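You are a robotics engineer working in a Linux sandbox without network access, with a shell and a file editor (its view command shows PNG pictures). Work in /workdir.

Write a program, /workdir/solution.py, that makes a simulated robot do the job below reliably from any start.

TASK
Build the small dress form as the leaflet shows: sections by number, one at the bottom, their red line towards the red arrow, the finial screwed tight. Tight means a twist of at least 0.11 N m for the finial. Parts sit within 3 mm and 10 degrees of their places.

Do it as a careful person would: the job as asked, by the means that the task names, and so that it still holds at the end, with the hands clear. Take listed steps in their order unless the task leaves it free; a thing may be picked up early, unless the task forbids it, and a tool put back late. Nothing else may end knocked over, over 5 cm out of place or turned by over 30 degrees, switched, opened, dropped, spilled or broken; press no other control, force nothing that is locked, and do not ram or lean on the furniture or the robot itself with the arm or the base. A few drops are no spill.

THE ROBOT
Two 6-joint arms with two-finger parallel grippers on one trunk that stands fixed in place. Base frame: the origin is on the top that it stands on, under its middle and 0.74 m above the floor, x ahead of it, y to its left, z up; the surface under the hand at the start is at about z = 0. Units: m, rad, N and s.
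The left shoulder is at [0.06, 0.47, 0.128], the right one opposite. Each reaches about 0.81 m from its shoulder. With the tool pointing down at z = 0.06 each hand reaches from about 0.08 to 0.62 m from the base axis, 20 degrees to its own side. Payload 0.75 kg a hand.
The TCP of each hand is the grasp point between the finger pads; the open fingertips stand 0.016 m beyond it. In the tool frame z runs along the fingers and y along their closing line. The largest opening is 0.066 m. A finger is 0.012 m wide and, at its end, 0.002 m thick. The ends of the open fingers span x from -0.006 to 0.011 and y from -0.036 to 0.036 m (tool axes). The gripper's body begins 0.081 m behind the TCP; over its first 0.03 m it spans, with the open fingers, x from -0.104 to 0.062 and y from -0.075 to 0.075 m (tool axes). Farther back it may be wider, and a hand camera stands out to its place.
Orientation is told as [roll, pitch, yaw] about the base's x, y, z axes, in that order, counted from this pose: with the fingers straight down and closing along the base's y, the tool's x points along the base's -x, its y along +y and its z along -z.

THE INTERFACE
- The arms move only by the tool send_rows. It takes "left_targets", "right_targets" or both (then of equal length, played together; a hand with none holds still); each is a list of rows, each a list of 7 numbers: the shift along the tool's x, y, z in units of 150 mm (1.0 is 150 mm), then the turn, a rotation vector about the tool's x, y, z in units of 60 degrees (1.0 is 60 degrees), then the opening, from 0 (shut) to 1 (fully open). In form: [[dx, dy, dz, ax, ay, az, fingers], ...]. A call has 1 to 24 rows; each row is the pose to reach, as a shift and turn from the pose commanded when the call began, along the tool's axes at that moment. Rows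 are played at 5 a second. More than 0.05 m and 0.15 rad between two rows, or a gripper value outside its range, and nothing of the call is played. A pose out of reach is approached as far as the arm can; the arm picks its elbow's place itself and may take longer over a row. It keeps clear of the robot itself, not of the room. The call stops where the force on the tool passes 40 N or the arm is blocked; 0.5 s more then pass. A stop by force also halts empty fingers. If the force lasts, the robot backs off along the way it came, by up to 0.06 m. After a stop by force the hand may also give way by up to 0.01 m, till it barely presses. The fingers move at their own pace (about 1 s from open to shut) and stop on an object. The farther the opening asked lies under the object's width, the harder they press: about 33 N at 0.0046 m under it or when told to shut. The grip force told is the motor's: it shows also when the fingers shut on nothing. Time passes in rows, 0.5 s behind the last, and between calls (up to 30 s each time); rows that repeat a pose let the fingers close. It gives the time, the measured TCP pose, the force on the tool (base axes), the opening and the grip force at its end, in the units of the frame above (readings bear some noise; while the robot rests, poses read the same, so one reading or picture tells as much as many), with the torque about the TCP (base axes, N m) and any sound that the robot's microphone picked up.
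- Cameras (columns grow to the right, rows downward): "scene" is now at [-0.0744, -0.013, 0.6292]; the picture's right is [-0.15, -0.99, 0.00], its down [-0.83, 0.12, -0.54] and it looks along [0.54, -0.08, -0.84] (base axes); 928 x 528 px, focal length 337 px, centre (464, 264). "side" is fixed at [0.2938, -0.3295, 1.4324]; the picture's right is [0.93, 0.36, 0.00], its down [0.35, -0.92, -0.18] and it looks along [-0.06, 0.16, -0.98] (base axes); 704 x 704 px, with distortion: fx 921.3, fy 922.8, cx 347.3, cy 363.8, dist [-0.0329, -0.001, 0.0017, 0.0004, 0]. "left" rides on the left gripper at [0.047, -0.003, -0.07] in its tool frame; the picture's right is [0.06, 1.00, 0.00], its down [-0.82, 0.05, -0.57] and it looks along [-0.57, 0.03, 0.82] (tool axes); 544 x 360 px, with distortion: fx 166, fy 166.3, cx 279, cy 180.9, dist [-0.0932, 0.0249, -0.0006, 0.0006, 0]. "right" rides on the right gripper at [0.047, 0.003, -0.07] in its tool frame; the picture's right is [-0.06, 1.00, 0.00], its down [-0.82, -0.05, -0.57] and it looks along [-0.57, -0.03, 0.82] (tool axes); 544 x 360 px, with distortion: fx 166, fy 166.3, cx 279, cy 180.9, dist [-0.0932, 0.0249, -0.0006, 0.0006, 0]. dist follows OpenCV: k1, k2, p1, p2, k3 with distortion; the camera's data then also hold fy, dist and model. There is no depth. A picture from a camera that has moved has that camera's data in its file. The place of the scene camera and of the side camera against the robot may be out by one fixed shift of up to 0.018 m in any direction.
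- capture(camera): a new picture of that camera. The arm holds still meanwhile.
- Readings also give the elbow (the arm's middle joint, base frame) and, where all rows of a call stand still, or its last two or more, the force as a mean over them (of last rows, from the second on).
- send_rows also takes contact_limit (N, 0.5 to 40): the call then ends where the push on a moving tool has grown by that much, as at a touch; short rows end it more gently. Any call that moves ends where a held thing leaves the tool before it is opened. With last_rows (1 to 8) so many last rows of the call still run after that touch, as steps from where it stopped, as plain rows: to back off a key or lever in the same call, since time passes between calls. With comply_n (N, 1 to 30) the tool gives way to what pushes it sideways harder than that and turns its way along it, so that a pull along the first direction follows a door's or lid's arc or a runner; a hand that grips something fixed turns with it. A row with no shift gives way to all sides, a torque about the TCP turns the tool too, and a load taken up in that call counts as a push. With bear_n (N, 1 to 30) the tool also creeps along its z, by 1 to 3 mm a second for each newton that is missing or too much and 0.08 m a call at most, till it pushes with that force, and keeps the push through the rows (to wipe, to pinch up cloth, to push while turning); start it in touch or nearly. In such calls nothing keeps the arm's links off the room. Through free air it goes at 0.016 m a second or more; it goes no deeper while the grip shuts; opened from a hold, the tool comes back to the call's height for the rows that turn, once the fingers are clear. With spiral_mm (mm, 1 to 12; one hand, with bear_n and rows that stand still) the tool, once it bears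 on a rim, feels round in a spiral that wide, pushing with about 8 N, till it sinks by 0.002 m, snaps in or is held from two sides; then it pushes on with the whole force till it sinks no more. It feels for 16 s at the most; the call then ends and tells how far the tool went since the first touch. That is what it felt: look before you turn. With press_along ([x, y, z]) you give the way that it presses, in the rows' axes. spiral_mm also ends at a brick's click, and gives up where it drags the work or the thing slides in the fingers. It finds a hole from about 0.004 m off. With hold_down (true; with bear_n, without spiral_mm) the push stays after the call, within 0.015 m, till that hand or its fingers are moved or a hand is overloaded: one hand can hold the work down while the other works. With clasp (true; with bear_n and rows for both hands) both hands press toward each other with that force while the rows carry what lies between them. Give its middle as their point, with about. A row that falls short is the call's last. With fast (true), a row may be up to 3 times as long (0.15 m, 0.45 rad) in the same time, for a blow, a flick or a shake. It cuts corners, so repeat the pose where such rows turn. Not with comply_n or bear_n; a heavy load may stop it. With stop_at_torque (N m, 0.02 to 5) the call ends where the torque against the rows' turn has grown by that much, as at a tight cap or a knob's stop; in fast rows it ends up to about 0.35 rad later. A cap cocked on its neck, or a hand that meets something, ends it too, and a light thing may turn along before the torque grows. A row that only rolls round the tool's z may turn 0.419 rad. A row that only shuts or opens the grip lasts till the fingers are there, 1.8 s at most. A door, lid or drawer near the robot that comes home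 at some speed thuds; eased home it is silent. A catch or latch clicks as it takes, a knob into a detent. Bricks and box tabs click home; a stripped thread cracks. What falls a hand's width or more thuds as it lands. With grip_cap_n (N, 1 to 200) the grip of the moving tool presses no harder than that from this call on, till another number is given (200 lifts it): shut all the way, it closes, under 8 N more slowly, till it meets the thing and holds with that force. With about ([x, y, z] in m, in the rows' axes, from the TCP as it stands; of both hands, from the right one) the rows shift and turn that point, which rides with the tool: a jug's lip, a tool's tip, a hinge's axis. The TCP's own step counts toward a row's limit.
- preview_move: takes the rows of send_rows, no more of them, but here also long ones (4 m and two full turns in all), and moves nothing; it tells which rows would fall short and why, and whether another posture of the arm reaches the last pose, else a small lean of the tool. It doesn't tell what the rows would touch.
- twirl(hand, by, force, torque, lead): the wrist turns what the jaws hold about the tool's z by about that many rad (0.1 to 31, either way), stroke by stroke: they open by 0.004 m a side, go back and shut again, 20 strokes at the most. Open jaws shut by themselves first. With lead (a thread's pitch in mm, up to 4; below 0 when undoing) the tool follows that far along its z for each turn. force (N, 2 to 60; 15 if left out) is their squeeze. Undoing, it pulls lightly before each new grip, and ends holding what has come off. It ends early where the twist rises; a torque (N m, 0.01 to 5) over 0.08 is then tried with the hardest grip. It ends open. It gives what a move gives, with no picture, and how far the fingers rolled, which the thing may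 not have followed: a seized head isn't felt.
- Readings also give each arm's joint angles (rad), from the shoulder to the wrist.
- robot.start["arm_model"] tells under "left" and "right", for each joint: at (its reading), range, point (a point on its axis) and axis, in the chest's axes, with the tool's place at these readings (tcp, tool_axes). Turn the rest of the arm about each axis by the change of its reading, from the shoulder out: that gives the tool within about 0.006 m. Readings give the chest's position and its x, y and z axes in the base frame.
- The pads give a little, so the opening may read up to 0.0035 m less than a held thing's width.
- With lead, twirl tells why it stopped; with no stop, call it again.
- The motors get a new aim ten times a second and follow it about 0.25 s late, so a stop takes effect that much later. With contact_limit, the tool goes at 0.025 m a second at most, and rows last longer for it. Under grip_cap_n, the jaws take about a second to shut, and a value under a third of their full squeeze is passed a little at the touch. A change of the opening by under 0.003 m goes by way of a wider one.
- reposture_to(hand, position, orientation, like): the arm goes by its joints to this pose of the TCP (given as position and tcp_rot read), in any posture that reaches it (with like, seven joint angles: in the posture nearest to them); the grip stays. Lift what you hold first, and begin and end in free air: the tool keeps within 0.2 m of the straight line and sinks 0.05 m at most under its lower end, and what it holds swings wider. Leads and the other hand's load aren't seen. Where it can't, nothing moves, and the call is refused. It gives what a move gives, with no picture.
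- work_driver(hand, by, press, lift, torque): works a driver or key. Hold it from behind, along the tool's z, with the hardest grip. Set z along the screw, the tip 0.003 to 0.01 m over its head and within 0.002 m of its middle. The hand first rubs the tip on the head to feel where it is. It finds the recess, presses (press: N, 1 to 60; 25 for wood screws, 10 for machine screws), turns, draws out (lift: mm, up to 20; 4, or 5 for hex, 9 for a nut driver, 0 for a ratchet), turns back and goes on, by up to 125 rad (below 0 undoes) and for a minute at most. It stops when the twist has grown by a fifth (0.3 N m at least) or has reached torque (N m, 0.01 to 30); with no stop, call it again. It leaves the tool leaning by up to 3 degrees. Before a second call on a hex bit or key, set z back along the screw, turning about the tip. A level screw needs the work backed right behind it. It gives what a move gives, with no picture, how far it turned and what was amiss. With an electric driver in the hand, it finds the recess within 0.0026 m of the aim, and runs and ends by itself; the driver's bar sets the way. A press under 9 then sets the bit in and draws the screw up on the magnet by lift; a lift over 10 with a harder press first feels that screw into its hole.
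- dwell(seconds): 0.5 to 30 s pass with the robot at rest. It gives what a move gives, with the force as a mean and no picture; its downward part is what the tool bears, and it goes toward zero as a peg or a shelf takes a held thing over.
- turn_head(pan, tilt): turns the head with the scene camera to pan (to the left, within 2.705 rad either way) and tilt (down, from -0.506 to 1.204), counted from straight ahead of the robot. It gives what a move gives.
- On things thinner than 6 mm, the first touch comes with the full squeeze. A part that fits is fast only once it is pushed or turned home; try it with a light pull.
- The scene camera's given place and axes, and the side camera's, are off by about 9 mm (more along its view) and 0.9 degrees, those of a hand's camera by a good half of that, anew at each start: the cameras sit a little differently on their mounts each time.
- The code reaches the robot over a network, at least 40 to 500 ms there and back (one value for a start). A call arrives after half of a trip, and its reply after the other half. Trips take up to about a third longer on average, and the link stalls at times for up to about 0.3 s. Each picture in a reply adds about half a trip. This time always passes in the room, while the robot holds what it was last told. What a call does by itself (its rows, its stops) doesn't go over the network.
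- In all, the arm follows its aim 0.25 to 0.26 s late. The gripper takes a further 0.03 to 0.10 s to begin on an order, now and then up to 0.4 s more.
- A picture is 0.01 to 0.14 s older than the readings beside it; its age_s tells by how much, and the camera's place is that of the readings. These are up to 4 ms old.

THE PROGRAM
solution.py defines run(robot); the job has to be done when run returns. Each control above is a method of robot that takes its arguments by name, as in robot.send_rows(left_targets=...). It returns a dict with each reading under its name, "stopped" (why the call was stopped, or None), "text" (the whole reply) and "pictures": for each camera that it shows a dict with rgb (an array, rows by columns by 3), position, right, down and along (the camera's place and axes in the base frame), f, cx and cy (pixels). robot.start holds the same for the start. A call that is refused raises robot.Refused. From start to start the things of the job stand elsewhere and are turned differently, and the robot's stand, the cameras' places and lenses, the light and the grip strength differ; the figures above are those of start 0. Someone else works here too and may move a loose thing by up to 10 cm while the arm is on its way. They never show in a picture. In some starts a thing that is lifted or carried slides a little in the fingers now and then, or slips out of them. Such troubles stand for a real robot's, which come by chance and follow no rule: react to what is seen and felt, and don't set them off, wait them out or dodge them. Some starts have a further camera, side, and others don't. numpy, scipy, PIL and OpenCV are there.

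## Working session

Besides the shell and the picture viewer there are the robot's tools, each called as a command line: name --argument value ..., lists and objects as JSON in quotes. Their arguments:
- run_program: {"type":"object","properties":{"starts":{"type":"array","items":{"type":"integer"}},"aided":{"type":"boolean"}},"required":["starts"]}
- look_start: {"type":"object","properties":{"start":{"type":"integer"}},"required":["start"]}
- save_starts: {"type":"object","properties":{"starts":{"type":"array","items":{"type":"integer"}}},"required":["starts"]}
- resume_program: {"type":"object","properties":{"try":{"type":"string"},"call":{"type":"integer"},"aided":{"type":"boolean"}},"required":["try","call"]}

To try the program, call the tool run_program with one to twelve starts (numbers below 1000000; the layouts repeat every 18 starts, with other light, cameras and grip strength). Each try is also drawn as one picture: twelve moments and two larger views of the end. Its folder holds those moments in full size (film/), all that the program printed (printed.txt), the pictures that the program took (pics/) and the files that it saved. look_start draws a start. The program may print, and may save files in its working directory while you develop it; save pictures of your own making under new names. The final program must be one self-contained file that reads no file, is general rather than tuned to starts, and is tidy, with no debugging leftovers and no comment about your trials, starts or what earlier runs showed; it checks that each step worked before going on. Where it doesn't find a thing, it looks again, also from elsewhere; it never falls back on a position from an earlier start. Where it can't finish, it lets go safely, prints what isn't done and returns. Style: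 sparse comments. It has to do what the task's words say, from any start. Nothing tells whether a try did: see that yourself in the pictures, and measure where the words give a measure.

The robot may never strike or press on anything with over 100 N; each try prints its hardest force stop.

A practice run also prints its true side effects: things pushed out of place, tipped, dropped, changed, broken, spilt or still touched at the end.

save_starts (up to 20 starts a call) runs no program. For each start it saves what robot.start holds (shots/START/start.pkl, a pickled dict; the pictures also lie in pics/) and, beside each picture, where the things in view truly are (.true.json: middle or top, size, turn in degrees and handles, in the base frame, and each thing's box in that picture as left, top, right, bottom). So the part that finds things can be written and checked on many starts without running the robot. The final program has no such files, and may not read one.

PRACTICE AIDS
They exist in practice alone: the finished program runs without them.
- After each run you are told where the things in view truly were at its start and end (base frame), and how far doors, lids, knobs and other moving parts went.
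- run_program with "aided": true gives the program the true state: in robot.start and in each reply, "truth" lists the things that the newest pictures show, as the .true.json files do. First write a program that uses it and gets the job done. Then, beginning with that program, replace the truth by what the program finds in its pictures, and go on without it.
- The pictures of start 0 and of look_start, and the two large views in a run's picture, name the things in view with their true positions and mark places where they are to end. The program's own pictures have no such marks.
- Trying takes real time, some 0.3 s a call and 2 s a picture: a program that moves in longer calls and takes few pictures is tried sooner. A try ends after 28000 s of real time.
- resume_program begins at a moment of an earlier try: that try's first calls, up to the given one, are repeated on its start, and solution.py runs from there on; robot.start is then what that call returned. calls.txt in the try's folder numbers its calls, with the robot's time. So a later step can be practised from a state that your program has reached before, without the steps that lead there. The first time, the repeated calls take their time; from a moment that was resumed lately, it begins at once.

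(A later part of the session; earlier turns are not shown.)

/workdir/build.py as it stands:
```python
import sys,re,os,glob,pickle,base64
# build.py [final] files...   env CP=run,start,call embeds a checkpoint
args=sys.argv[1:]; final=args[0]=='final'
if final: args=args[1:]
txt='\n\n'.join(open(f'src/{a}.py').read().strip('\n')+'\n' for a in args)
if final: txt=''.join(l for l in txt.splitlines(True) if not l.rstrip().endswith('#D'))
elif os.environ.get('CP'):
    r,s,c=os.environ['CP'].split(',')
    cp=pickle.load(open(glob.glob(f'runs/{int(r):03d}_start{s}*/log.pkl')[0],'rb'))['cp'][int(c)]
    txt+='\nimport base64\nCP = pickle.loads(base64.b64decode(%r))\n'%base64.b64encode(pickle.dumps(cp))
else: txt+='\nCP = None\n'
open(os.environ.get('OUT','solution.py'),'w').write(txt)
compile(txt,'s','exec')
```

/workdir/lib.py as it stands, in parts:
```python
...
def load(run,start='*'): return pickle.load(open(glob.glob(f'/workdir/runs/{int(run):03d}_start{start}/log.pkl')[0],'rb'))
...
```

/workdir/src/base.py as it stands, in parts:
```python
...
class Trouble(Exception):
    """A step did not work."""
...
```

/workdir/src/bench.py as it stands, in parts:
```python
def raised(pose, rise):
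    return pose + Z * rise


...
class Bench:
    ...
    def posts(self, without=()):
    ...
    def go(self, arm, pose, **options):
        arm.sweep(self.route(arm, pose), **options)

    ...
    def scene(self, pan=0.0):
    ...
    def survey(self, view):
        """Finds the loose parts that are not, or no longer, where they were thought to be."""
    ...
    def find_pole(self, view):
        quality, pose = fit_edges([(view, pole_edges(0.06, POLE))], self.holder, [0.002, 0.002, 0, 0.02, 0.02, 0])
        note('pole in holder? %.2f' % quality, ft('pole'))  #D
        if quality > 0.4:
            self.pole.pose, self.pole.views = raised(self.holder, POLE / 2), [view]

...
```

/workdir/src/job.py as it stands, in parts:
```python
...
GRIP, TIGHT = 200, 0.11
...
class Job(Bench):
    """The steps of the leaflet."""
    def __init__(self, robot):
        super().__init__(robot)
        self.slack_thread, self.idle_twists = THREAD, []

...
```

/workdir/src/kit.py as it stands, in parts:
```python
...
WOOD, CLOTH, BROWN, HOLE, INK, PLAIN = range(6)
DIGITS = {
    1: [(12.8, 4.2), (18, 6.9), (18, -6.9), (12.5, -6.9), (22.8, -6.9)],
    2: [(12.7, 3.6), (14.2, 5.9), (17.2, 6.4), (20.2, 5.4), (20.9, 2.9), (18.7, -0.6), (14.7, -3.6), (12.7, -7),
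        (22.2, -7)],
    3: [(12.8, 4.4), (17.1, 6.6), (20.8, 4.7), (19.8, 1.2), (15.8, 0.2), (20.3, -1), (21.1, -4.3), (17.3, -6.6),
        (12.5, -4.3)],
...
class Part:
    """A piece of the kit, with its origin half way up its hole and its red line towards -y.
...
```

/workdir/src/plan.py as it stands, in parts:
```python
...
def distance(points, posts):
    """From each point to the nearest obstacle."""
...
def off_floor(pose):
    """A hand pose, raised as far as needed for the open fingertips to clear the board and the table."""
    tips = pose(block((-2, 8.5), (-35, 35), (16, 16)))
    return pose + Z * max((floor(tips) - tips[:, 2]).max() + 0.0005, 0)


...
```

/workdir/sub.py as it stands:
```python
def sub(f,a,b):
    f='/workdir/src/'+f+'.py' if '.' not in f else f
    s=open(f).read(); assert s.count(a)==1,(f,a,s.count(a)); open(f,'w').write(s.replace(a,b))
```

```bash
cd /workdir && cat sub.py && python3 - <<'E'
from sub import sub
sub('kit','''    def __init__(self, name, side, rings, digit=None, bore=0, hold=13):
        self.name, self.side, self.digit, self.bore = name, side, digit, bore / 1000
''','''    def __init__(self, name, side, rings, digit=None, bore=0, hold=13, squeeze=200):
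        self.name, self.side, self.digit, self.bore, self.squeeze = name, side, digit, bore / 1000, squeeze
''')
sub('kit','''    sections = [Part(f'section {k}', CLOTH, [(0, *faces[k - 1]), *bulges.get(k, []), (22, *faces[k])], k) for k in DIGITS]
''','''    grips = {5: dict(hold=18), 7: dict(hold=10, squeeze=16)}
    sections = [Part(f'section {k}', CLOTH, [(0, *faces[k - 1]), *bulges.get(k, []), (22, *faces[k])], k,
                     **grips.get(k, {})) for k in DIGITS]
''')
sub('job','GRIP, TIGHT = 200, 0.11','TIGHT = 0.11')
sub('job','grip_cap_n=GRIP','grip_cap_n=part.squeeze')
sub('job','''        target = off_floor(spot @ arm.in_hand.inv)
        self.go(arm, raised(target, 0.035), rest=1)
''','''        self.survey(self.scene())
        if distance(spot(arm.load.cloud), self.posts()).min() < 0.005:
            raise Trouble(f'the place for the {arm.load.name} is taken')
        target = off_floor(spot @ arm.in_hand.inv)
        self.go(arm, raised(target, 0.035), rest=1)
''')
sub('bench','''        if self.pole not in self.built and not self.pole.pose:
            self.find_pole(view)
        loose = [part for part in self.parts[1:] if part not in self.built]
''','''        fixed = self.built + [arm.load for arm in self.arms]
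        if self.pole not in fixed and not self.pole.pose:
            self.find_pole(view)
        loose = [part for part in self.parts[1:] if part not in fixed]
''')
E
cat dry.py; (OMP_NUM_THREADS=1 timeout 500 python3 dry.py 0 1 2 3 4 5 6 7 8 > o1 2>&1 &) ; OMP_NUM_THREADS=1 timeout 500 python3 dry.py 9 10 11 12 13 14 15 16 17 > o2 2>&1; sleep 20; cat o1 o2 | cut -c1-250
```

```text
def sub(f,a,b):
    f='/workdir/src/'+f+'.py' if '.' not in f else f
    s=open(f).read(); assert s.count(a)==1,(f,a,s.count(a)); open(f,'w').write(s.replace(a,b))
# offline planner test: real first scene picture (arms may hide parts -> truth fills in), perfect arm
from lib import *
import lib
def truths(s):
    T={}
    for f in glob.glob(f'/workdir/shots/{s}/**/*.true.json',recursive=True)+glob.glob(f'/workdir/shots/{s+18}/**/*.true.json',recursive=True):
        j=json.load(open(f)); j=j if isinstance(j,list) else j.get('things',j)
        for t in j: T[t['name']]=t
    return T
def send(self,aims,**o):
    for a,b in zip([self.aim]+aims,aims):
        d=a-b
        assert norm(d[:3])<0.05 and norm(d[3:])<0.15,(d,)
    self.aim=self.read=aims[-1]; CLOCK[0]+=len(aims)*.2+.8; CLOCK[1]+=1
    self.gap=self.opening*OPEN or CUR[0].width-.001
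CUR=[None];OUT=[]
def note(*a):
    if a[0]=='plan': OUT.append('%s:%s%s%s'%(a[1][0]+a[1][-1],a[3][0],a[4][5:],'' if a[6]=='None' else '>' if a[5]=='pick' else 'DRAG'))
    if 'route' in a[0]: OUT.append('(sf%.0f)'%(a[1]*1e3))
    if a[0] in('rejected','TROUBLE'): OUT.append(a[0])
def make(s):
    TRUTH.clear();TRUTH.update(truths(s%18));CLOCK[:]=0,0
    f=Fake(s);j=Job(f);j.base=base=Pose([*-np.array(TRUTH['dress form kit board']['centre'][:2]),0])
    j.socket, j.holder = upright([-0.05, 0, 0.043], -90 * DEG), upright([0.07, 0.16, MAT])
    T=truth('leaflet'); j.leaflet=slope(T([.21,-.0965,0]),T([-.21,-.0965,0]))
    j.arms=[Arm(f,n,base) for n in('left','right')]
    for p in j.parts:
        p.pose=true_pose(p)
        t=truth(TN[p.name]).t*DEG
        if t>0:
            out=X*np.sign(p.pose.p[0]) if abs(p.pose.p[0])-.14>abs(p.pose.p[1])-.43 else Y*np.sign(p.pose.p[1])
            p.pose=Pose(p.pose.p,rot(np.cross(Z,out)*t)@p.pose.R)
    return j
def patch():
    Arm.send=send; lib.DEAD_BAND*=0; lib.note=note; lib.checkpoint=lambda *a:0
    Arm.look=lambda *a,**k:None; Arm.reaches=lambda *a:True; Job.scene=lambda *a:None; Job.inspect=Job.survey=Job.watch_foot=lambda *a:None; lib.fit_held=lambda s,p,*a:lib.fit_edges(s,p)
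    od=Job.drag
    def drag(self,arm,part,hand,spot): od(self,arm,part,hand,spot); part.pose=spot
    Job.drag=drag
    lib.fit_edges=lambda s,p,*a,**k:([o(np.array([.1,.05,.3])) for _,o in s] and 1,p); LOG['views']+=[{},{}]
if __name__=='__main__':
  patch()
  for s in map(int,sys.argv[1:]):
    j=make(s); OUT.clear(); t0=time.time()
    if os.environ.get('MOVE'):
        rng=np.random.default_rng(s)
        for p in j.parts[1:]:
            for _ in range(50):
                P=p.pose+np.r_[rng.uniform(-.07,.07,2),0,0,0,rng.uniform(-3,3)]; c=P(p.cloud); fl=floor(c)
                if p.pose.tilt<.01 and fl.min()==fl.max() and distance(c,j.posts([p])+[post(a.shoulder,a.shoulder,.11,1) for a in j.arms]).min()>.008: P.p[2]=fl[0]+p.height/2; p.pose=P; break
    try:
        j.park()
        for a in j.arms[::-1]: j.park(a); j.calibrate(a)
        for p in j.parts: CUR[0]=p; w=fp(p.pose); j.persist(j.advance)
        OUT.append('%s%.0f'%(j.stance()[0].name,j.stance()[2]/DEG)); j.screw(np.zeros(3),s==0)
    except Trouble as e: OUT.append(str(e)+w)
    print(s,' '.join(OUT),'%.0fs cpu %.0f'%(CLOCK[0],time.time()-t0))
0 pe:l54 sr:r56 s1:r0> s1:r56 s2:l0> s2:l56 s3:r56 s4:l0> s4:l42 s5:r0> s5:r42 s6:l0> s6:l42 s7:r42 ne:l42 fl:r54 right50 882s cpu 10
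1 pe:l54 sr:r56> sr:r56 s1:r0> s1:r56 s2:l0> s2:l56 s3:r56 s4:l42 s5:r0> s5:r42 s6:l0> s6:l42 s7:r42 ne:l42 fl:r54 right50 617s cpu 10
2 pe:l54 sr:r56 s1:r56 s2:l0> s2:l56 s3:r56 s4:l42 s5:r42 s6:l0> s6:l42 s7:r42 ne:l42 fl:r56> fl:r54 right50 567s cpu 8
3 pe:l54 sr:r56 s1:r56 s2:l0> s2:l56 s3:r0> s3:r56 s4:l0> s4:l42 s5:r42 s6:l42 s7:r42 ne:l42 fl:r45> fl:r54 right50 586s cpu 7
4 pe:l54 sr:r56 s1:r56 s2:l56 s3:r56 s4:l42 s5:r42 s6:l42 s7:r42 ne:l42 fl:r56> fl:r54 right50 518s cpu 7
5 pe:l54 sr:r56 s1:r0> s1:r56 s2:l0> s2:l56 s3:r0> s3:r56 s4:l0> s4:l42 s5:r42 s6:l42 s7:r42 ne:l42 fl:r54 right50 578s cpu 8
6 pe:l54 sr:r56> sr:r56 s1:r0> s1:r56 s2:l0> s2:l56 s3:r56 s4:l0> s4:l42 s5:r0> s5:r42 s6:l45> s6:l42 s7:r0> s7:r42 ne:l42 fl:r45> fl:r54 right50 690s cpu 12
7 pe:l54 sr:r56 s1:r0> s1:r56 s2:l0> s2:l56 s3:r56 s4:l42 s5:r42 s6:l42 s7:r0> s7:r42 ne:l42 fl:r54 right50 575s cpu 8
8 pe:l54 sr:r56 s1:r0> s1:r56 s2:l0> s2:l56 s3:r0> s3:r56 s4:l42 s5:r42 s6:l42 s7:r42 ne:l42 fl:r54 right50 571s cpu 8
9 pe:l54 sr:r56 s1:r56 s2:l56 s3:r0> s3:r56 s4:l42 s5:r15> s5:r42 s6:l0> s6:l42 s7:r42 ne:l42 fl:r54 right50 567s cpu 8
10 pe:l54 sr:r45> sr:r56 s1:r0> s1:r56 s2:l56 s3:r0> s3:r56 s4:l42 s5:r42 s6:l42 s7:r42 ne:l42 fl:r54 right50 571s cpu 8
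11 pe:l54 sr:r56 s1:r56 s2:l0> s2:l56 s3:r0> s3:r56 s4:l42 s5:r42 s6:l42 s7:r42 ne:l42 fl:r54 right50 551s cpu 7
12 pe:l54 sr:r56 s1:r56 s2:l0> s2:l56 s3:r56 s4:l0> s4:l42 s5:r42 s6:l42 s7:r0> s7:r42 ne:l42 fl:r90> fl:r45> fl:r54 right50 624s cpu 8
13 pe:l54 sr:r56 s1:r0> s1:r56 s2:l56 s3:r0> s3:r56 s4:l56 s5:r42 s6:l42 s7:r0> s7:r42 ne:l42 fl:r54 right50 583s cpu 7
14 pe:l54 sr:r56 s1:r56 s2:l0> s2:l56 s3:r0> s3:r56 s4:l42 s5:r42 s6:l0> s6:l42 s7:r42 ne:l42 fl:r54 right50 584s cpu 8
15 pe:l54 sr:r56 s1:r0> s1:r56 s2:l0> s2:l56 s3:r56 s4:l56 s5:r42 s6:l42 s7:r42 ne:l42 fl:r54 right50 548s cpu 7
16 pe:l54 sr:r56 s1:r56 s2:l56 s3:r56 s4:l42 s5:r42 s6:l42 s7:r42 ne:l0> ne:l42 fl:r54 right50 516s cpu 7
17 pe:l54 sr:r56 s1:r56 s2:l0> s2:l56 s3:r0> s3:r56 s4:l42 s5:r0> s5:r42 s6:l42 s7:r0> s7:r42 ne:l42 fl:r54 right50 597s cpu 9
```

```bash
cd /workdir && python3 build.py final base arm kit see plan bench job && grep -n "note(\|LOG\|#D\|truth\|fault(\|checkpoint" solution.py; python3 -m pyflakes solution.py 2>&1 | head; wc solution.py; cp -r src old/src_024
```

```text
python3.13: No module named pyflakes
 1594  9771 77848 solution.py
```

run_program --starts '[40,41,42,43,44,45,46,47,48,49,50,51]'

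```text
start 40: the program ran to its end; ended at 960 s after 437 calls; force stops 0; side effects: none; picture: runs/024_start40/film.png
truly, at the start (base frame, m): wooden spacer middle [0.25, -0.413, 0.029], turned -22.0 degrees; thigh section middle [0.391, -0.229, 0.02], turned -99.0 degrees; hip section middle [0.242, 0.184, 0.02], turned 10.0 degrees; belly section middle [0.403, -0.038, 0.02], turned -68.0 degrees; waist section middle [0.386, 0.248, 0.02], turned -96.0 degrees; rib section middle [0.254, -0.277, 0.02], turned 22.0 degrees; bust section middle [0.347, 0.39, 0.02], turned 21.0 degrees; shoulder section middle [0.22, -0.163, 0.02], turned 154.0 degrees; neck piece middle [0.43, 0.387, 0.018], turned -21.0 degrees; square pole middle [0.402, 0.16, 0.133], turned -90.0 degrees; finial middle [0.493, -0.321, 0.014], turned 90.0 degrees; form foot middle [0.282, 0.0, 0.026], turned -90.0 degrees; dress form kit board middle [0.332, 0.0, 0.022], turned -90.0 degrees; dress form leaflet middle [0.607, -0.019, 0.133], turned -94.0 degrees
truly, at the end (base frame, m): wooden spacer middle [0.282, -0.001, 0.063], turned -52.0 degrees; thigh section middle [0.284, 0.0, 0.094], turned -94.0 degrees; hip section middle [0.284, 0.0, 0.116], turned -94.0 degrees; belly section middle [0.282, 0.0, 0.138], turned -94.0 degrees; waist section middle [0.281, 0.0, 0.16], turned -94.0 degrees; rib section middle [0.277, 0.0, 0.181], turned -91.0 degrees; bust section middle [0.278, 0.0, 0.203], turned -95.0 degrees; shoulder section middle [0.281, 0.0, 0.225], turned -92.0 degrees; neck piece middle [0.282, 0.0, 0.245], turned -36.0 degrees; square pole middle [0.282, 0.0, 0.143], turned -93.0 degrees; finial middle [0.282, 0.0, 0.272], turned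 -64.0 degrees
The dress form is built and its finial is tight.

start 41: the program ran to its end; ended at 432 s after 201 calls; force stops 6, the hardest at 44 N; side effects: none; picture: runs/024_start41/film.png
truly, at the start (base frame, m): wooden spacer middle [0.052, -0.248, 0.02], turned -120.0 degrees; thigh section middle [0.483, -0.318, 0.018], turned -175.0 degrees; hip section middle [0.283, 0.199, 0.02], turned -153.0 degrees; belly section middle [0.426, -0.191, 0.02], turned 73.0 degrees; waist section middle [0.397, 0.264, 0.02], turned -35.0 degrees; rib section middle [0.32, -0.305, 0.02], turned -130.0 degrees; bust section middle [0.25, 0.342, 0.02], turned 55.0 degrees; shoulder section middle [0.262, -0.155, 0.02], turned -80.0 degrees; neck piece middle [0.446, 0.333, 0.018], turned 32.0 degrees; square pole middle [0.402, 0.16, 0.133], turned -90.0 degrees; finial middle [0.415, -0.415, 0.025], turned 149.0 degrees; form foot middle [0.282, 0.0, 0.026], turned -90.0 degrees; dress form kit board middle [0.332, 0.0, 0.022], turned -90.0 degrees; dress form leaflet middle [0.614, 0.038, 0.133], turned -89.0 degrees
truly, at the end (base frame, m): wooden spacer middle [0.283, 0.0, 0.063], turned 136.0 degrees; thigh section middle [0.364, -0.12, 0.02], turned -149.0 degrees; hip section middle [0.283, 0.2, 0.02], turned -153.0 degrees; belly section middle [0.426, -0.19, 0.02], turned 73.0 degrees; waist section middle [0.398, 0.265, 0.02], turned -35.0 degrees; rib section middle [0.32, -0.304, 0.02], turned -130.0 degrees; bust section middle [0.251, 0.342, 0.02], turned 55.0 degrees; shoulder section middle [0.265, -0.15, 0.02], turned -78.0 degrees; neck piece middle [0.446, 0.334, 0.018], turned 32.0 degrees; square pole middle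 [0.283, 0.001, 0.143], turned -90.0 degrees; finial middle [0.416, -0.414, 0.025], turned 149.0 degrees
Trying again: the right arm stopped short (stopped in row 8 (right hand): the force on the tool passed its limit at 40 N (the readings are from after the stop); the commanded pose is now the measured one).
Trying again: the right arm stopped short (stopped in row 7 (right hand): the force on the tool passed its limit at 43 N (the readings are from after the stop); the commanded pose is now the measured one).
Trying again: the right arm stopped short (stopped in row 8 (right hand): the force on the tool passed its limit at 40 N (the readings are from after the stop); the commanded pose is now the measured one).
Trying again: the right arm stopped short (stopped in row 7 (right hand): the force on the tool passed its limit at 44 N (the readings are from after the stop); the commanded pose is now the measured one).
Trying again: the right arm stopped short (stopped in row 7 (right hand): the force on the tool passed its limit at 41 N (the readings are from after the stop); the commanded pose is now the measured one).
Trying again: the right arm stopped short (stopped in row 7 (right hand): the force on the tool passed its limit at 44 N (the readings are from after the stop); the commanded pose is now the measured one).
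Stopped because it went wrong too often. Not done: fitting the section 1, fitting the section 2, fitting the section 3, fitting the section 4, fitting the section 5, fitting the section 6, fitting the section 7, fitting the neck piece, fitting the finial, tightening the finial.

start 42: the program ran to its end; ended at 1196 s after 515 calls; force stops 0; side effects: none; picture: runs/024_start42/film.png
truly, at the start (base frame, m): wooden spacer middle [0.448, -0.203, 0.015], turned 87.0 degrees; thigh section middle [0.322, -0.172, 0.02], turned 65.0 degrees; hip section middle [0.237, 0.193, 0.02], turned 101.0 degrees; belly section middle [0.38, -0.045, 0.02], turned -156.0 degrees; waist section middle [0.338, 0.426, 0.02], turned -5.0 degrees; rib section middle [0.237, -0.312, 0.02], turned 51.0 degrees; bust section middle [0.131, 0.33, 0.018], turned 41.0 degrees; shoulder section middle [0.214, -0.149, 0.02], turned 83.0 degrees; neck piece middle [0.416, 0.382, 0.018], turned 102.0 degrees; square pole middle [0.352, 0.21, 0.133], turned -90.0 degrees; finial middle [0.336, -0.411, 0.013], turned 176.0 degrees; form foot middle [0.232, 0.05, 0.026], turned -90.0 degrees; dress form kit board middle [0.282, 0.05, 0.022], turned -90.0 degrees; dress form leaflet middle [0.54, 0.12, 0.133], turned -91.0 degrees
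truly, at the end (base frame, m): wooden spacer middle [0.232, 0.05, 0.063], turned 96.0 degrees; thigh section middle [0.234, 0.05, 0.094], turned -93.0 degrees; hip section middle [0.234, 0.05, 0.116], turned -93.0 degrees; belly section middle [0.232, 0.05, 0.138], turned -93.0 degrees; waist section middle [0.23, 0.05, 0.16], turned -94.0 degrees; rib section middle [0.227, 0.05, 0.181], turned -93.0 degrees; bust section middle [0.227, 0.05, 0.203], turned -94.0 degrees; shoulder section middle [0.231, 0.05, 0.225], turned -93.0 degrees; neck piece middle [0.231, 0.05, 0.245], turned -50.0 degrees; square pole middle [0.232, 0.05, 0.143], turned -93.0 degrees; finial middle [0.232, 0.05, 0.272], turned -31.0 degrees
The dress form is built and its finial is tight.

start 43: the program ran to its end; ended at 1104 s after 486 calls; force stops 0; side effects: none; picture: runs/024_start43/film.png
truly, at the start (base frame, m): wooden spacer middle [0.098, -0.121, 0.02], turned 4.0 degrees; thigh section middle [0.379, -0.399, 0.02], turned 4.0 degrees; hip section middle [0.245, 0.119, 0.02], turned -174.0 degrees; belly section middle [0.373, -0.188, 0.02], turned 177.0 degrees; waist section middle [0.359, 0.214, 0.02], turned -124.0 degrees; rib section middle [0.168, -0.371, 0.02], turned 12.0 degrees; bust section middle [0.261, 0.26, 0.02], turned 118.0 degrees; shoulder section middle [0.241, -0.263, 0.02], turned -133.0 degrees; neck piece middle [0.319, 0.371, 0.018], turned -28.0 degrees; square pole middle [0.352, 0.11, 0.133], turned -90.0 degrees; finial middle [0.218, -0.576, 0.016], turned -74.0 degrees; dress form kit board middle [0.282, -0.05, 0.022], turned -90.0 degrees; form foot middle [0.232, -0.05, 0.026], turned -90.0 degrees;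 dress form leaflet middle [0.542, -0.055, 0.133], turned -89.0 degrees
truly, at the end (base frame, m): wooden spacer middle [0.232, -0.05, 0.063], turned -74.0 degrees; thigh section middle [0.234, -0.051, 0.094], turned -93.0 degrees; hip section middle [0.234, -0.05, 0.116], turned -94.0 degrees; belly section middle [0.232, -0.05, 0.138], turned -94.0 degrees; waist section middle [0.23, -0.05, 0.16], turned -92.0 degrees; rib section middle [0.227, -0.05, 0.181], turned -92.0 degrees; bust section middle [0.228, -0.05, 0.203], turned -92.0 degrees; shoulder section middle [0.231, -0.05, 0.225], turned -93.0 degrees; neck piece middle [0.232, -0.05, 0.245], turned -31.0 degrees; square pole middle [0.232, -0.05, 0.143], turned -92.0 degrees; finial middle [0.232, -0.05, 0.272], turned -46.0 degrees
Trying again: the section 5 has slipped in the fingers.
The dress form is built and its finial is tight.

start 44: the program ran to its end; ended at 1110 s after 509 calls; force stops 0; side effects: none; picture: runs/024_start44/film.png
truly, at the start (base frame, m): wooden spacer middle [0.201, -0.324, 0.029], turned 134.0 degrees; thigh section middle [0.355, -0.205, 0.02], turned 125.0 degrees; hip section middle [0.214, 0.233, 0.02], turned 115.0 degrees; belly section middle [0.349, -0.107, 0.02], turned 173.0 degrees; waist section middle [0.411, 0.461, 0.02], turned -82.0 degrees; rib section middle [0.257, -0.234, 0.02], turned -105.0 degrees; bust section middle [0.206, 0.386, 0.02], turned -168.0 degrees; shoulder section middle [0.197, -0.064, 0.02], turned -176.0 degrees; neck piece middle [0.352, 0.269, 0.018], turned -51.0 degrees; square pole middle [0.402, 0.21, 0.133], turned -90.0 degrees; finial middle [0.349, -0.311, 0.025], turned 42.0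 degrees; form foot middle [0.282, 0.05, 0.026], turned -90.0 degrees; dress form kit board middle [0.332, 0.05, 0.022], turned -90.0 degrees; dress form leaflet middle [0.62, -0.019, 0.133], turned -91.0 degrees
truly, at the end (base frame, m): wooden spacer middle [0.282, 0.05, 0.063], turned -92.0 degrees; thigh section middle [0.284, 0.05, 0.094], turned -93.0 degrees; hip section middle [0.283, 0.05, 0.116], turned -93.0 degrees; belly section middle [0.282, 0.05, 0.138], turned -93.0 degrees; waist section middle [0.28, 0.05, 0.16], turned -93.0 degrees; rib section middle [0.277, 0.05, 0.181], turned -93.0 degrees; bust section middle [0.277, 0.05, 0.203], turned -95.0 degrees; shoulder section middle [0.281, 0.05, 0.225], turned -93.0 degrees; neck piece middle [0.281, 0.049, 0.245], turned -38.0 degrees; square pole middle [0.282, 0.05, 0.143], turned -93.0 degrees; finial middle [0.282, 0.05, 0.272], turned 10.0 degrees
Trying again: the right arm stopped short (stopped in row 5 (right hand): the held thing left the tool; the commanded pose is now the measured one).
The dress form is built and its finial is tight.

start 45: the program ran to its end; ended at 1080 s after 456 calls; force stops 0; side effects: none; picture: runs/024_start45/film.png
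truly, at the start (base frame, m): wooden spacer middle [0.169, -0.123, 0.02], turned 146.0 degrees; thigh section middle [0.326, -0.295, 0.02], turned 19.0 degrees; hip section middle [0.204, 0.172, 0.02], turned 21.0 degrees; belly section middle [0.39, -0.184, 0.02], turned 115.0 degrees; waist section middle [0.42, 0.26, 0.02], turned -118.0 degrees; rib section middle [0.175, -0.359, 0.017], turned 79.0 degrees; bust section middle [0.187, 0.32, 0.019], turned 7.0 degrees; shoulder section middle [0.195, -0.222, 0.02], turned -14.0 degrees; neck piece middle [0.456, 0.182, 0.018], turned 160.0 degrees; square pole middle [0.402, 0.16, 0.133], turned -90.0 degrees; finial middle [0.344, -0.397, 0.025], turned -15.0 degrees; form foot middle [0.282, 0.0, 0.026], turned -90.0 degrees; dress form kit board middle [0.332, 0.0, 0.022], turned -90.0 degrees; dress form leaflet middle [0.594, 0.053, 0.133], turned -90.0 degrees
truly, at the end (base frame, m): wooden spacer middle [0.282, 0.0, 0.063], turned 68.0 degrees; thigh section middle [0.284, 0.0, 0.094], turned -94.0 degrees; hip section middle [0.284, 0.0, 0.116], turned -95.0 degrees; belly section middle [0.282, 0.0, 0.138], turned -94.0 degrees; waist section middle [0.28, 0.0, 0.16], turned -94.0 degrees; rib section middle [0.277, 0.0, 0.181], turned -92.0 degrees; bust section middle [0.277, 0.0, 0.203], turned -94.0 degrees; shoulder section middle [0.281, 0.0, 0.225], turned -93.0 degrees; neck piece middle [0.281, 0.0, 0.245], turned 142.0 degrees; square pole middle [0.282, 0.0, 0.143], turned -93.0 degrees; finial middle [0.281, 0.0, 0.272], turned 146.0 degrees
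The dress form is built and its finial is tight.

start 46: the program ran to its end; ended at 1075 s after 481 calls; force stops 0; side effects: none; picture: runs/024_start46/film.png
truly, at the start (base frame, m): wooden spacer middle [0.389, -0.416, 0.015], turned 4.0 degrees; thigh section middle [0.487, -0.288, 0.017], turned -136.0 degrees; hip section middle [0.234, 0.183, 0.02], turned -166.0 degrees; belly section middle [0.393, -0.164, 0.02], turned 18.0 degrees; waist section middle [0.434, 0.324, 0.02], turned 46.0 degrees; rib section middle [0.266, -0.259, 0.02], turned -7.0 degrees; bust section middle [0.261, 0.346, 0.02], turned -10.0 degrees; shoulder section middle [0.262, -0.105, 0.02], turned -80.0 degrees; neck piece middle [0.223, 0.416, 0.018], turned 166.0 degrees; square pole middle [0.402, 0.21, 0.133], turned -90.0 degrees; finial middle [0.341, -0.326, 0.025], turned -7.0 degrees; form foot middle [0.282, 0.05, 0.026], turned -90.0 degrees; dress form kit board middle [0.332, 0.05, 0.022], turned -90.0 degrees; dress form leaflet middle [0.605, 0.077, 0.133], turned -89.0 degrees
truly, at the end (base frame, m): wooden spacer middle [0.282, 0.05, 0.063], turned 136.0 degrees; thigh section middle [0.284, 0.05, 0.094], turned -93.0 degrees; hip section middle [0.284, 0.05, 0.116], turned -93.0 degrees; belly section middle [0.282, 0.05, 0.138], turned -93.0 degrees; waist section middle [0.28, 0.05, 0.16], turned -94.0 degrees; rib section middle [0.277, 0.05, 0.181], turned -94.0 degrees; bust section middle [0.277, 0.05, 0.203], turned -94.0 degrees; shoulder section middle [0.281, 0.05, 0.225], turned -93.0 degrees; neck piece middle [0.282, 0.05, 0.245], turned -165.0 degrees; square pole middle [0.282, 0.05, 0.143], turned -93.0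 degrees; finial middle [0.282, 0.05, 0.272], turned -39.0 degrees
The dress form is built and its finial is tight.

start 47: the program ran to its end; ended at 991 s after 439 calls; force stops 0; side effects: none; picture: runs/024_start47/film.png
truly, at the start (base frame, m): wooden spacer middle [0.548, -0.35, 0.02], turned 58.0 degrees; thigh section middle [0.406, -0.226, 0.02], turned -76.0 degrees; hip section middle [0.161, 0.134, 0.016], turned 127.0 degrees; belly section middle [0.421, -0.083, 0.02], turned 170.0 degrees; waist section middle [0.345, 0.371, 0.02], turned -96.0 degrees; rib section middle [0.196, -0.271, 0.02], turned 4.0 degrees; bust section middle [0.233, 0.349, 0.02], turned 167.0 degrees; shoulder section middle [0.198, -0.123, 0.02], turned 155.0 degrees; neck piece middle [0.464, 0.325, 0.018], turned 115.0 degrees; square pole middle [0.402, 0.16, 0.133], turned -90.0 degrees; finial middle [0.344, -0.37, 0.025], turned -18.0 degrees; form foot middle [0.282, 0.0, 0.026], turned -90.0 degrees; dress form kit board middle [0.332, 0.0, 0.022], turned -90.0 degrees; dress form leaflet middle [0.618, 0.029, 0.133], turned -86.0 degrees
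truly, at the end (base frame, m): wooden spacer middle [0.282, 0.001, 0.063], turned 26.0 degrees; thigh section middle [0.284, 0.0, 0.094], turned -93.0 degrees; hip section middle [0.283, 0.0, 0.116], turned -93.0 degrees; belly section middle [0.282, 0.0, 0.138], turned -94.0 degrees; waist section middle [0.28, 0.0, 0.16], turned -93.0 degrees; rib section middle [0.277, 0.001, 0.181], turned -92.0 degrees; bust section middle [0.277, 0.001, 0.203], turned -93.0 degrees; shoulder section middle [0.281, 0.001, 0.225], turned -93.0 degrees; neck piece middle [0.282, 0.001, 0.245], turned 98.0 degrees; square pole middle [0.282, 0.0, 0.143], turned -93.0 degrees; finial middle [0.281, 0.0, 0.272], turned -51.0 degrees
The dress form is built and its finial is tight.

start 48: the program ran to its end; ended at 1320 s after 523 calls; force stops 0; side effects: none; picture: runs/024_start48/film.png
truly, at the start (base frame, m): wooden spacer middle [0.326, -0.491, 0.02], turned -1.0 degrees; thigh section middle [0.38, -0.266, 0.02], turned -50.0 degrees; hip section middle [0.327, 0.149, 0.02], turned 117.0 degrees; belly section middle [0.366, -0.142, 0.02], turned -88.0 degrees; waist section middle [0.377, 0.351, 0.02], turned 159.0 degrees; rib section middle [0.198, -0.331, 0.02], turned 16.0 degrees; bust section middle [0.21, 0.334, 0.02], turned 112.0 degrees; shoulder section middle [0.25, -0.207, 0.02], turned 95.0 degrees; neck piece middle [0.23, 0.158, 0.018], turned -137.0 degrees; square pole middle [0.402, 0.16, 0.133], turned -90.0 degrees; finial middle [0.491, -0.363, 0.014], turned 92.0 degrees; form foot middle [0.282, 0.0, 0.026], turned -90.0 degrees; dress form kit board middle [0.332, 0.0, 0.022], turned -90.0 degrees; dress form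 leaflet middle [0.604, -0.062, 0.133], turned -85.0 degrees
truly, at the end (base frame, m): wooden spacer middle [0.282, 0.001, 0.063], turned -11.0 degrees; thigh section middle [0.284, 0.0, 0.094], turned -94.0 degrees; hip section middle [0.283, 0.0, 0.116], turned -95.0 degrees; belly section middle [0.282, 0.0, 0.138], turned -96.0 degrees; waist section middle [0.28, 0.0, 0.16], turned -94.0 degrees; rib section middle [0.277, 0.001, 0.181], turned -95.0 degrees; bust section middle [0.277, 0.001, 0.203], turned -95.0 degrees; shoulder section middle [0.281, 0.0, 0.225], turned -94.0 degrees; neck piece middle [0.281, 0.0, 0.245], turned -114.0 degrees; square pole middle [0.282, 0.0, 0.143], turned -93.0 degrees; finial middle [0.281, 0.0, 0.272], turned 117.0 degrees
The dress form is built and its finial is tight.

start 49: the program ran to its end; ended at 1077 s after 480 calls; force stops 0; side effects: none; picture: runs/024_start49/film.png
truly, at the start (base frame, m): wooden spacer middle [0.469, -0.13, 0.029], turned 74.0 degrees; thigh section middle [0.338, -0.255, 0.02], turned 73.0 degrees; hip section middle [0.248, 0.194, 0.02], turned -147.0 degrees; belly section middle [0.362, -0.15, 0.02], turned 74.0 degrees; waist section middle [0.46, 0.349, 0.02], turned -26.0 degrees; rib section middle [0.198, -0.36, 0.02], turned 127.0 degrees; bust section middle [0.307, 0.304, 0.02], turned -150.0 degrees; shoulder section middle [0.217, -0.18, 0.02], turned 51.0 degrees; neck piece middle [0.208, 0.365, 0.018], turned 171.0 degrees; square pole middle [0.402, 0.16, 0.133], turned -90.0 degrees; finial middle [0.466, -0.396, 0.025], turned -142.0 degrees; form foot middle [0.282, 0.0, 0.026], turned -90.0 degrees; dress form kit board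 middle [0.332, 0.0, 0.022], turned -90.0 degrees; dress form leaflet middle [0.615, 0.031, 0.133], turned -88.0 degrees
truly, at the end (base frame, m): wooden spacer middle [0.282, 0.0, 0.063], turned -140.0 degrees; thigh section middle [0.284, 0.0, 0.094], turned -93.0 degrees; hip section middle [0.284, 0.0, 0.116], turned -95.0 degrees; belly section middle [0.282, 0.0, 0.138], turned -94.0 degrees; waist section middle [0.28, 0.0, 0.16], turned -94.0 degrees; rib section middle [0.277, 0.0, 0.181], turned -92.0 degrees; bust section middle [0.277, 0.0, 0.203], turned -95.0 degrees; shoulder section middle [0.281, 0.0, 0.225], turned -93.0 degrees; neck piece middle [0.282, 0.0, 0.245], turned 32.0 degrees; square pole middle [0.282, 0.0, 0.143], turned -93.0 degrees; finial middle [0.281, 0.0, 0.272], turned -159.0 degrees
The dress form is built and its finial is tight.

start 50: the program ran to its end; ended at 1105 s after 498 calls; force stops 0; side effects: none; picture: runs/024_start50/film.png
truly, at the start (base frame, m): wooden spacer middle [0.388, -0.337, 0.029], turned -166.0 degrees; thigh section middle [0.318, -0.227, 0.02], turned -97.0 degrees; hip section middle [0.131, 0.225, 0.018], turned 25.0 degrees; belly section middle [0.323, -0.093, 0.02], turned -28.0 degrees; waist section middle [0.375, 0.393, 0.02], turned 83.0 degrees; rib section middle [0.169, -0.31, 0.02], turned -38.0 degrees; bust section middle [0.185, 0.341, 0.02], turned 4.0 degrees; shoulder section middle [0.152, -0.131, 0.02], turned 123.0 degrees; neck piece middle [0.367, 0.469, 0.018], turned -167.0 degrees; square pole middle [0.352, 0.21, 0.133], turned -90.0 degrees; finial middle [0.301, -0.444, 0.016], turned -170.0 degrees; form foot middle [0.232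, 0.05, 0.026], turned -90.0 degrees; dress form kit board middle [0.282, 0.05, 0.022], turned -90.0 degrees; dress form leaflet middle [0.558, 0.048, 0.133], turned -87.0 degrees
truly, at the end (base frame, m): wooden spacer middle [0.232, 0.05, 0.063], turned 160.0 degrees; thigh section middle [0.233, 0.05, 0.094], turned -94.0 degrees; hip section middle [0.234, 0.05, 0.116], turned -94.0 degrees; belly section middle [0.232, 0.05, 0.138], turned -92.0 degrees; waist section middle [0.23, 0.05, 0.16], turned -93.0 degrees; rib section middle [0.227, 0.05, 0.181], turned -93.0 degrees; bust section middle [0.227, 0.05, 0.203], turned -93.0 degrees; shoulder section middle [0.231, 0.05, 0.225], turned -94.0 degrees; neck piece middle [0.232, 0.049, 0.245], turned 174.0 degrees; square pole middle [0.232, 0.05, 0.143], turned -93.0 degrees; finial middle [0.232, 0.05, 0.272], turned 6.0 degrees
The dress form is built and its finial is tight.

start 51: the program ran to its end; ended at 1062 s after 439 calls; force stops 0; side effects: none; picture: runs/024_start51/film.png
truly, at the start (base frame, m): wooden spacer middle [0.25, -0.558, 0.02], turned 175.0 degrees; thigh section middle [0.477, -0.313, 0.019], turned 10.0 degrees; hip section middle [0.332, 0.143, 0.02], turned 178.0 degrees; belly section middle [0.441, -0.148, 0.02], turned -103.0 degrees; waist section middle [0.46, 0.225, 0.02], turned -43.0 degrees; rib section middle [0.292, -0.393, 0.02], turned 126.0 degrees; bust section middle [0.301, 0.277, 0.02], turned -163.0 degrees; shoulder section middle [0.266, -0.244, 0.02], turned -7.0 degrees; neck piece middle [0.154, 0.233, 0.009], turned 25.0 degrees; square pole middle [0.402, 0.11, 0.133], turned -90.0 degrees; finial middle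 [0.416, -0.44, 0.025], turned -94.0 degrees; form foot middle [0.282, -0.05, 0.026], turned -90.0 degrees; dress form kit board middle [0.332, -0.05, 0.022], turned -90.0 degrees; dress form leaflet middle [0.601, -0.045, 0.133], turned -92.0 degrees
truly, at the end (base frame, m): wooden spacer middle [0.282, -0.05, 0.063], turned -173.0 degrees; thigh section middle [0.284, -0.05, 0.094], turned -93.0 degrees; hip section middle [0.284, -0.05, 0.116], turned -93.0 degrees; belly section middle [0.282, -0.05, 0.138], turned -93.0 degrees; waist section middle [0.28, -0.05, 0.16], turned -94.0 degrees; rib section middle [0.277, -0.05, 0.181], turned -92.0 degrees; bust section middle [0.277, -0.05, 0.203], turned -94.0 degrees; shoulder section middle [0.281, -0.05, 0.225], turned -93.0 degrees; neck piece middle [0.282, -0.05, 0.245], turned 67.0 degrees; square pole middle [0.282, -0.05, 0.143], turned -93.0 degrees; finial middle [0.282, -0.05, 0.272], turned 83.0 degrees
The dress form is built and its finial is tight.
```

```bash
cd /workdir; ls runs/024_start41 runs/024_start41/film; ls runs/024_start41/pics | wc -l; sed -n 78,135p runs/024_start41/calls.txt | cut -c1-220
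```

```text
runs/024_start41:
calls.txt
film
film.png
pics
printed.txt
solution.py

runs/024_start41/film:
00_0s.png
01_21s.png
02_58s.png
03_81s.png
04_102s.png
05_137s.png
06_168s.png
07_211s.png
08_263s.png
09_313s.png
10_419s.png
11_432s.png
104
78 171.8 s send_rows
79 175.8 s send_rows
80 177.6 s send_rows
81 179.4 s send_rows
82 180.8 s send_rows
83 183.5 s send_rows
84 183.5 s capture
85 187.0 s send_rows
86 187.1 s capture
87 190.2 s preview_move
88 193.2 s send_rows
89 193.3 s capture
90 195.1 s send_rows
91 197.1 s send_rows
92 198.8 s send_rows
93 200.4 s send_rows
94 200.4 s capture
95 206.1 s send_rows
96 208.3 s send_rows
97 209.9 s send_rows
98 211.1 s send_rows
99 213.6 s preview_move
100 215.0 s send_rows
101 215.1 s capture
102 216.9 s send_rows
103 218.8 s send_rows
104 220.5 s send_rows
105 222.1 s send_rows
106 222.2 s capture
107 226.2 s send_rows
108 228.5 s send_rows
109 230.6 s send_rows
110 231.7 s send_rows
111 231.9 s preview_move
112 237.1 s send_rows
113 237.2 s capture
114 239.1 s send_rows
115 241.1 s send_rows
116 243.5 s send_rows
117 245.9 s send_rows
118 248.0 s send_rows
119 249.8 s send_rows
120 255.3 s send_rows
121 259.3 s send_rows
122 259.4 s capture
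123 262.9 s send_rows
124 263.0 s capture
125 263.5 s preview_move
126 268.9 s send_rows
127 270.0 s send_rows
128 270.1 s capture
129 272.0 s send_rows
130 274.0 s send_rows
131 276.4 s send_rows
132 278.8 s send_rows
133 280.6 s send_rows
134 282.4 s send_rows
135 287.9 s send_rows
```

View /workdir/runs/024_start41/film.png

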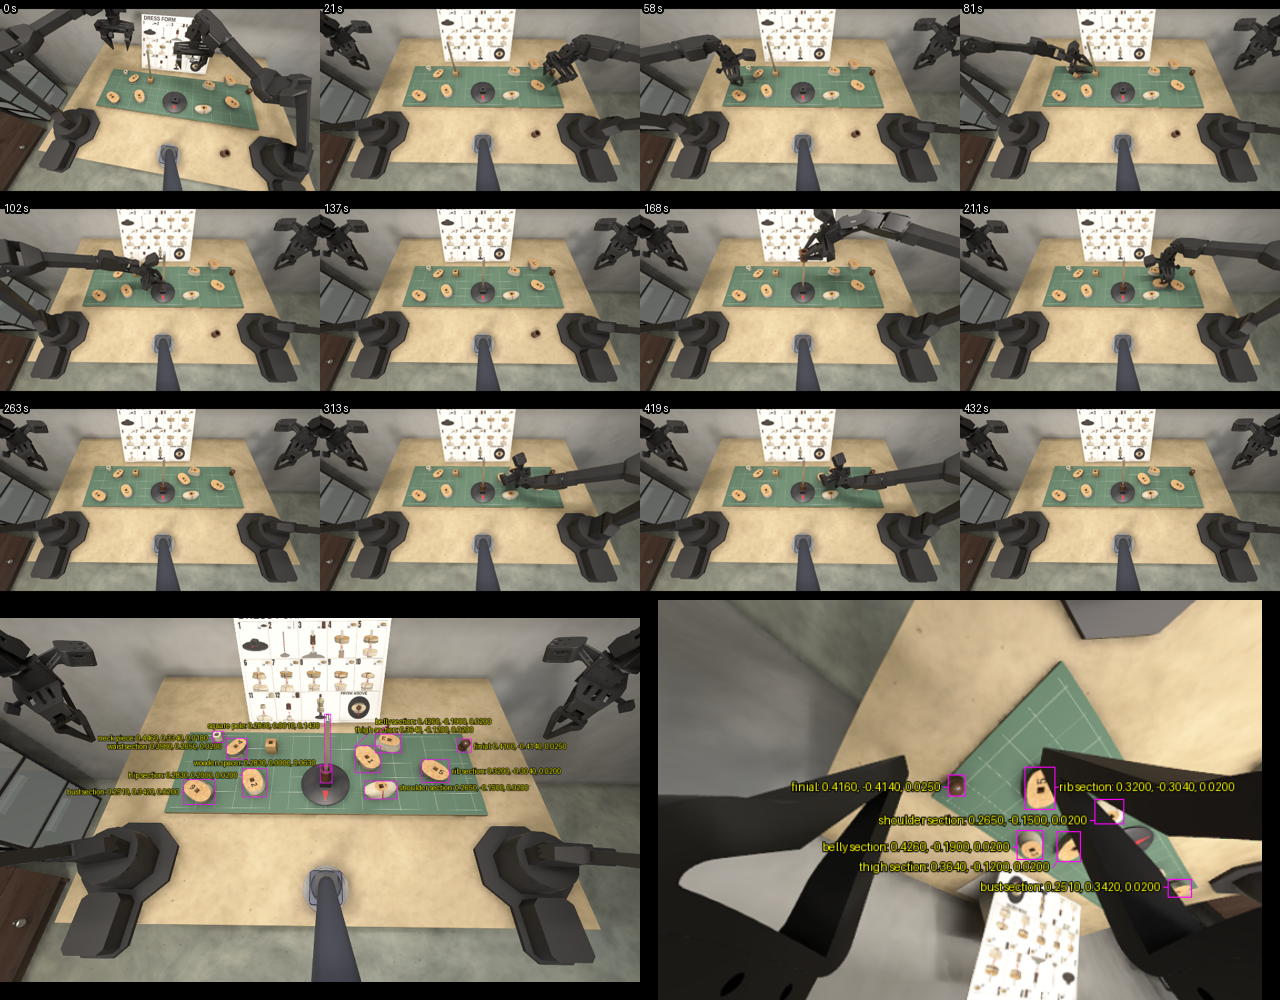

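```bash
cd /workdir && cat > src/x5.py <<'E'
_fit = Job.fit
def fit(self, part):
    if self.parts.index(part) > UPTO: raise SystemError('enough')
    _fit(self, part)
Job.fit = fit
UPTO = 2
E
python3 build.py base dbg arm kit see plan bench job x5 x0
```

```text
(no output)
```

run_program --starts '[41]' --aided true

```text
start 41: the program ran to its end; ended at 414 s after 191 calls; force stops 5, the hardest at 43 N; side effects: none; picture: runs/025_start41/film.png
truly, at the start (base frame, m): wooden spacer middle [0.052, -0.248, 0.02], turned -120.0 degrees; thigh section middle [0.483, -0.318, 0.018], turned -175.0 degrees; hip section middle [0.283, 0.199, 0.02], turned -153.0 degrees; belly section middle [0.426, -0.191, 0.02], turned 73.0 degrees; waist section middle [0.397, 0.264, 0.02], turned -35.0 degrees; rib section middle [0.32, -0.305, 0.02], turned -130.0 degrees; bust section middle [0.25, 0.342, 0.02], turned 55.0 degrees; shoulder section middle [0.262, -0.155, 0.02], turned -80.0 degrees; neck piece middle [0.446, 0.333, 0.018], turned 32.0 degrees; square pole middle [0.402, 0.16, 0.133], turned -90.0 degrees; finial middle [0.415, -0.415, 0.025], turned 149.0 degrees; form foot middle [0.282, 0.0, 0.026], turned -90.0 degrees; dress form kit board middle [0.332, 0.0, 0.022], turned -90.0 degrees; dress form leaflet middle [0.614, 0.038, 0.133], turned -89.0 degrees
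truly, at the end (base frame, m): wooden spacer middle [0.283, 0.001, 0.063], turned 135.0 degrees; thigh section middle [0.365, -0.122, 0.02], turned -150.0 degrees; hip section middle [0.283, 0.2, 0.02], turned -153.0 degrees; belly section middle [0.426, -0.19, 0.02], turned 73.0 degrees; waist section middle [0.397, 0.265, 0.02], turned -35.0 degrees; rib section middle [0.32, -0.304, 0.02], turned -130.0 degrees; bust section middle [0.251, 0.342, 0.02], turned 55.0 degrees; shoulder section middle [0.264, -0.152, 0.02], turned -78.0 degrees; neck piece middle [0.446, 0.334, 0.018], turned 32.0 degrees; square pole middle [0.282, 0.001, 0.143], turned -90.0 degrees; finial middle [0.416, -0.414, 0.025], turned 149.0 degrees
 y163 t0/0> se<114.1 264.0 -140.0 y55 t0/0> se<40.3 -305.0 -162.0 y-40 t0/0> se<-29.2 341.0 -184.0 y145 t0/0> se<-19.8 -153.0 -206.0 y12 t0/0> ne<161.7 333.0 -228.0 t0/0> fi<131.7 -415.0 -246.0 t0/0> (true [-50.0 0.0 26.0] yaw -90 tilt 0)
                                                                                                                                                                                                                                                          
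                                                                                                                                                                                                                                                          
                                                                                                                                                                                                                                                          
                                                                                                                                                                                                                                                          
                                                                                                                                                                                                                                                          
                                                                                                                                                                                                                                                          
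                                                                                                                                                                                                                                                          
                                                                                                                                                                                                                                                          
                                                                                                                                                                                                                                                          
.
```

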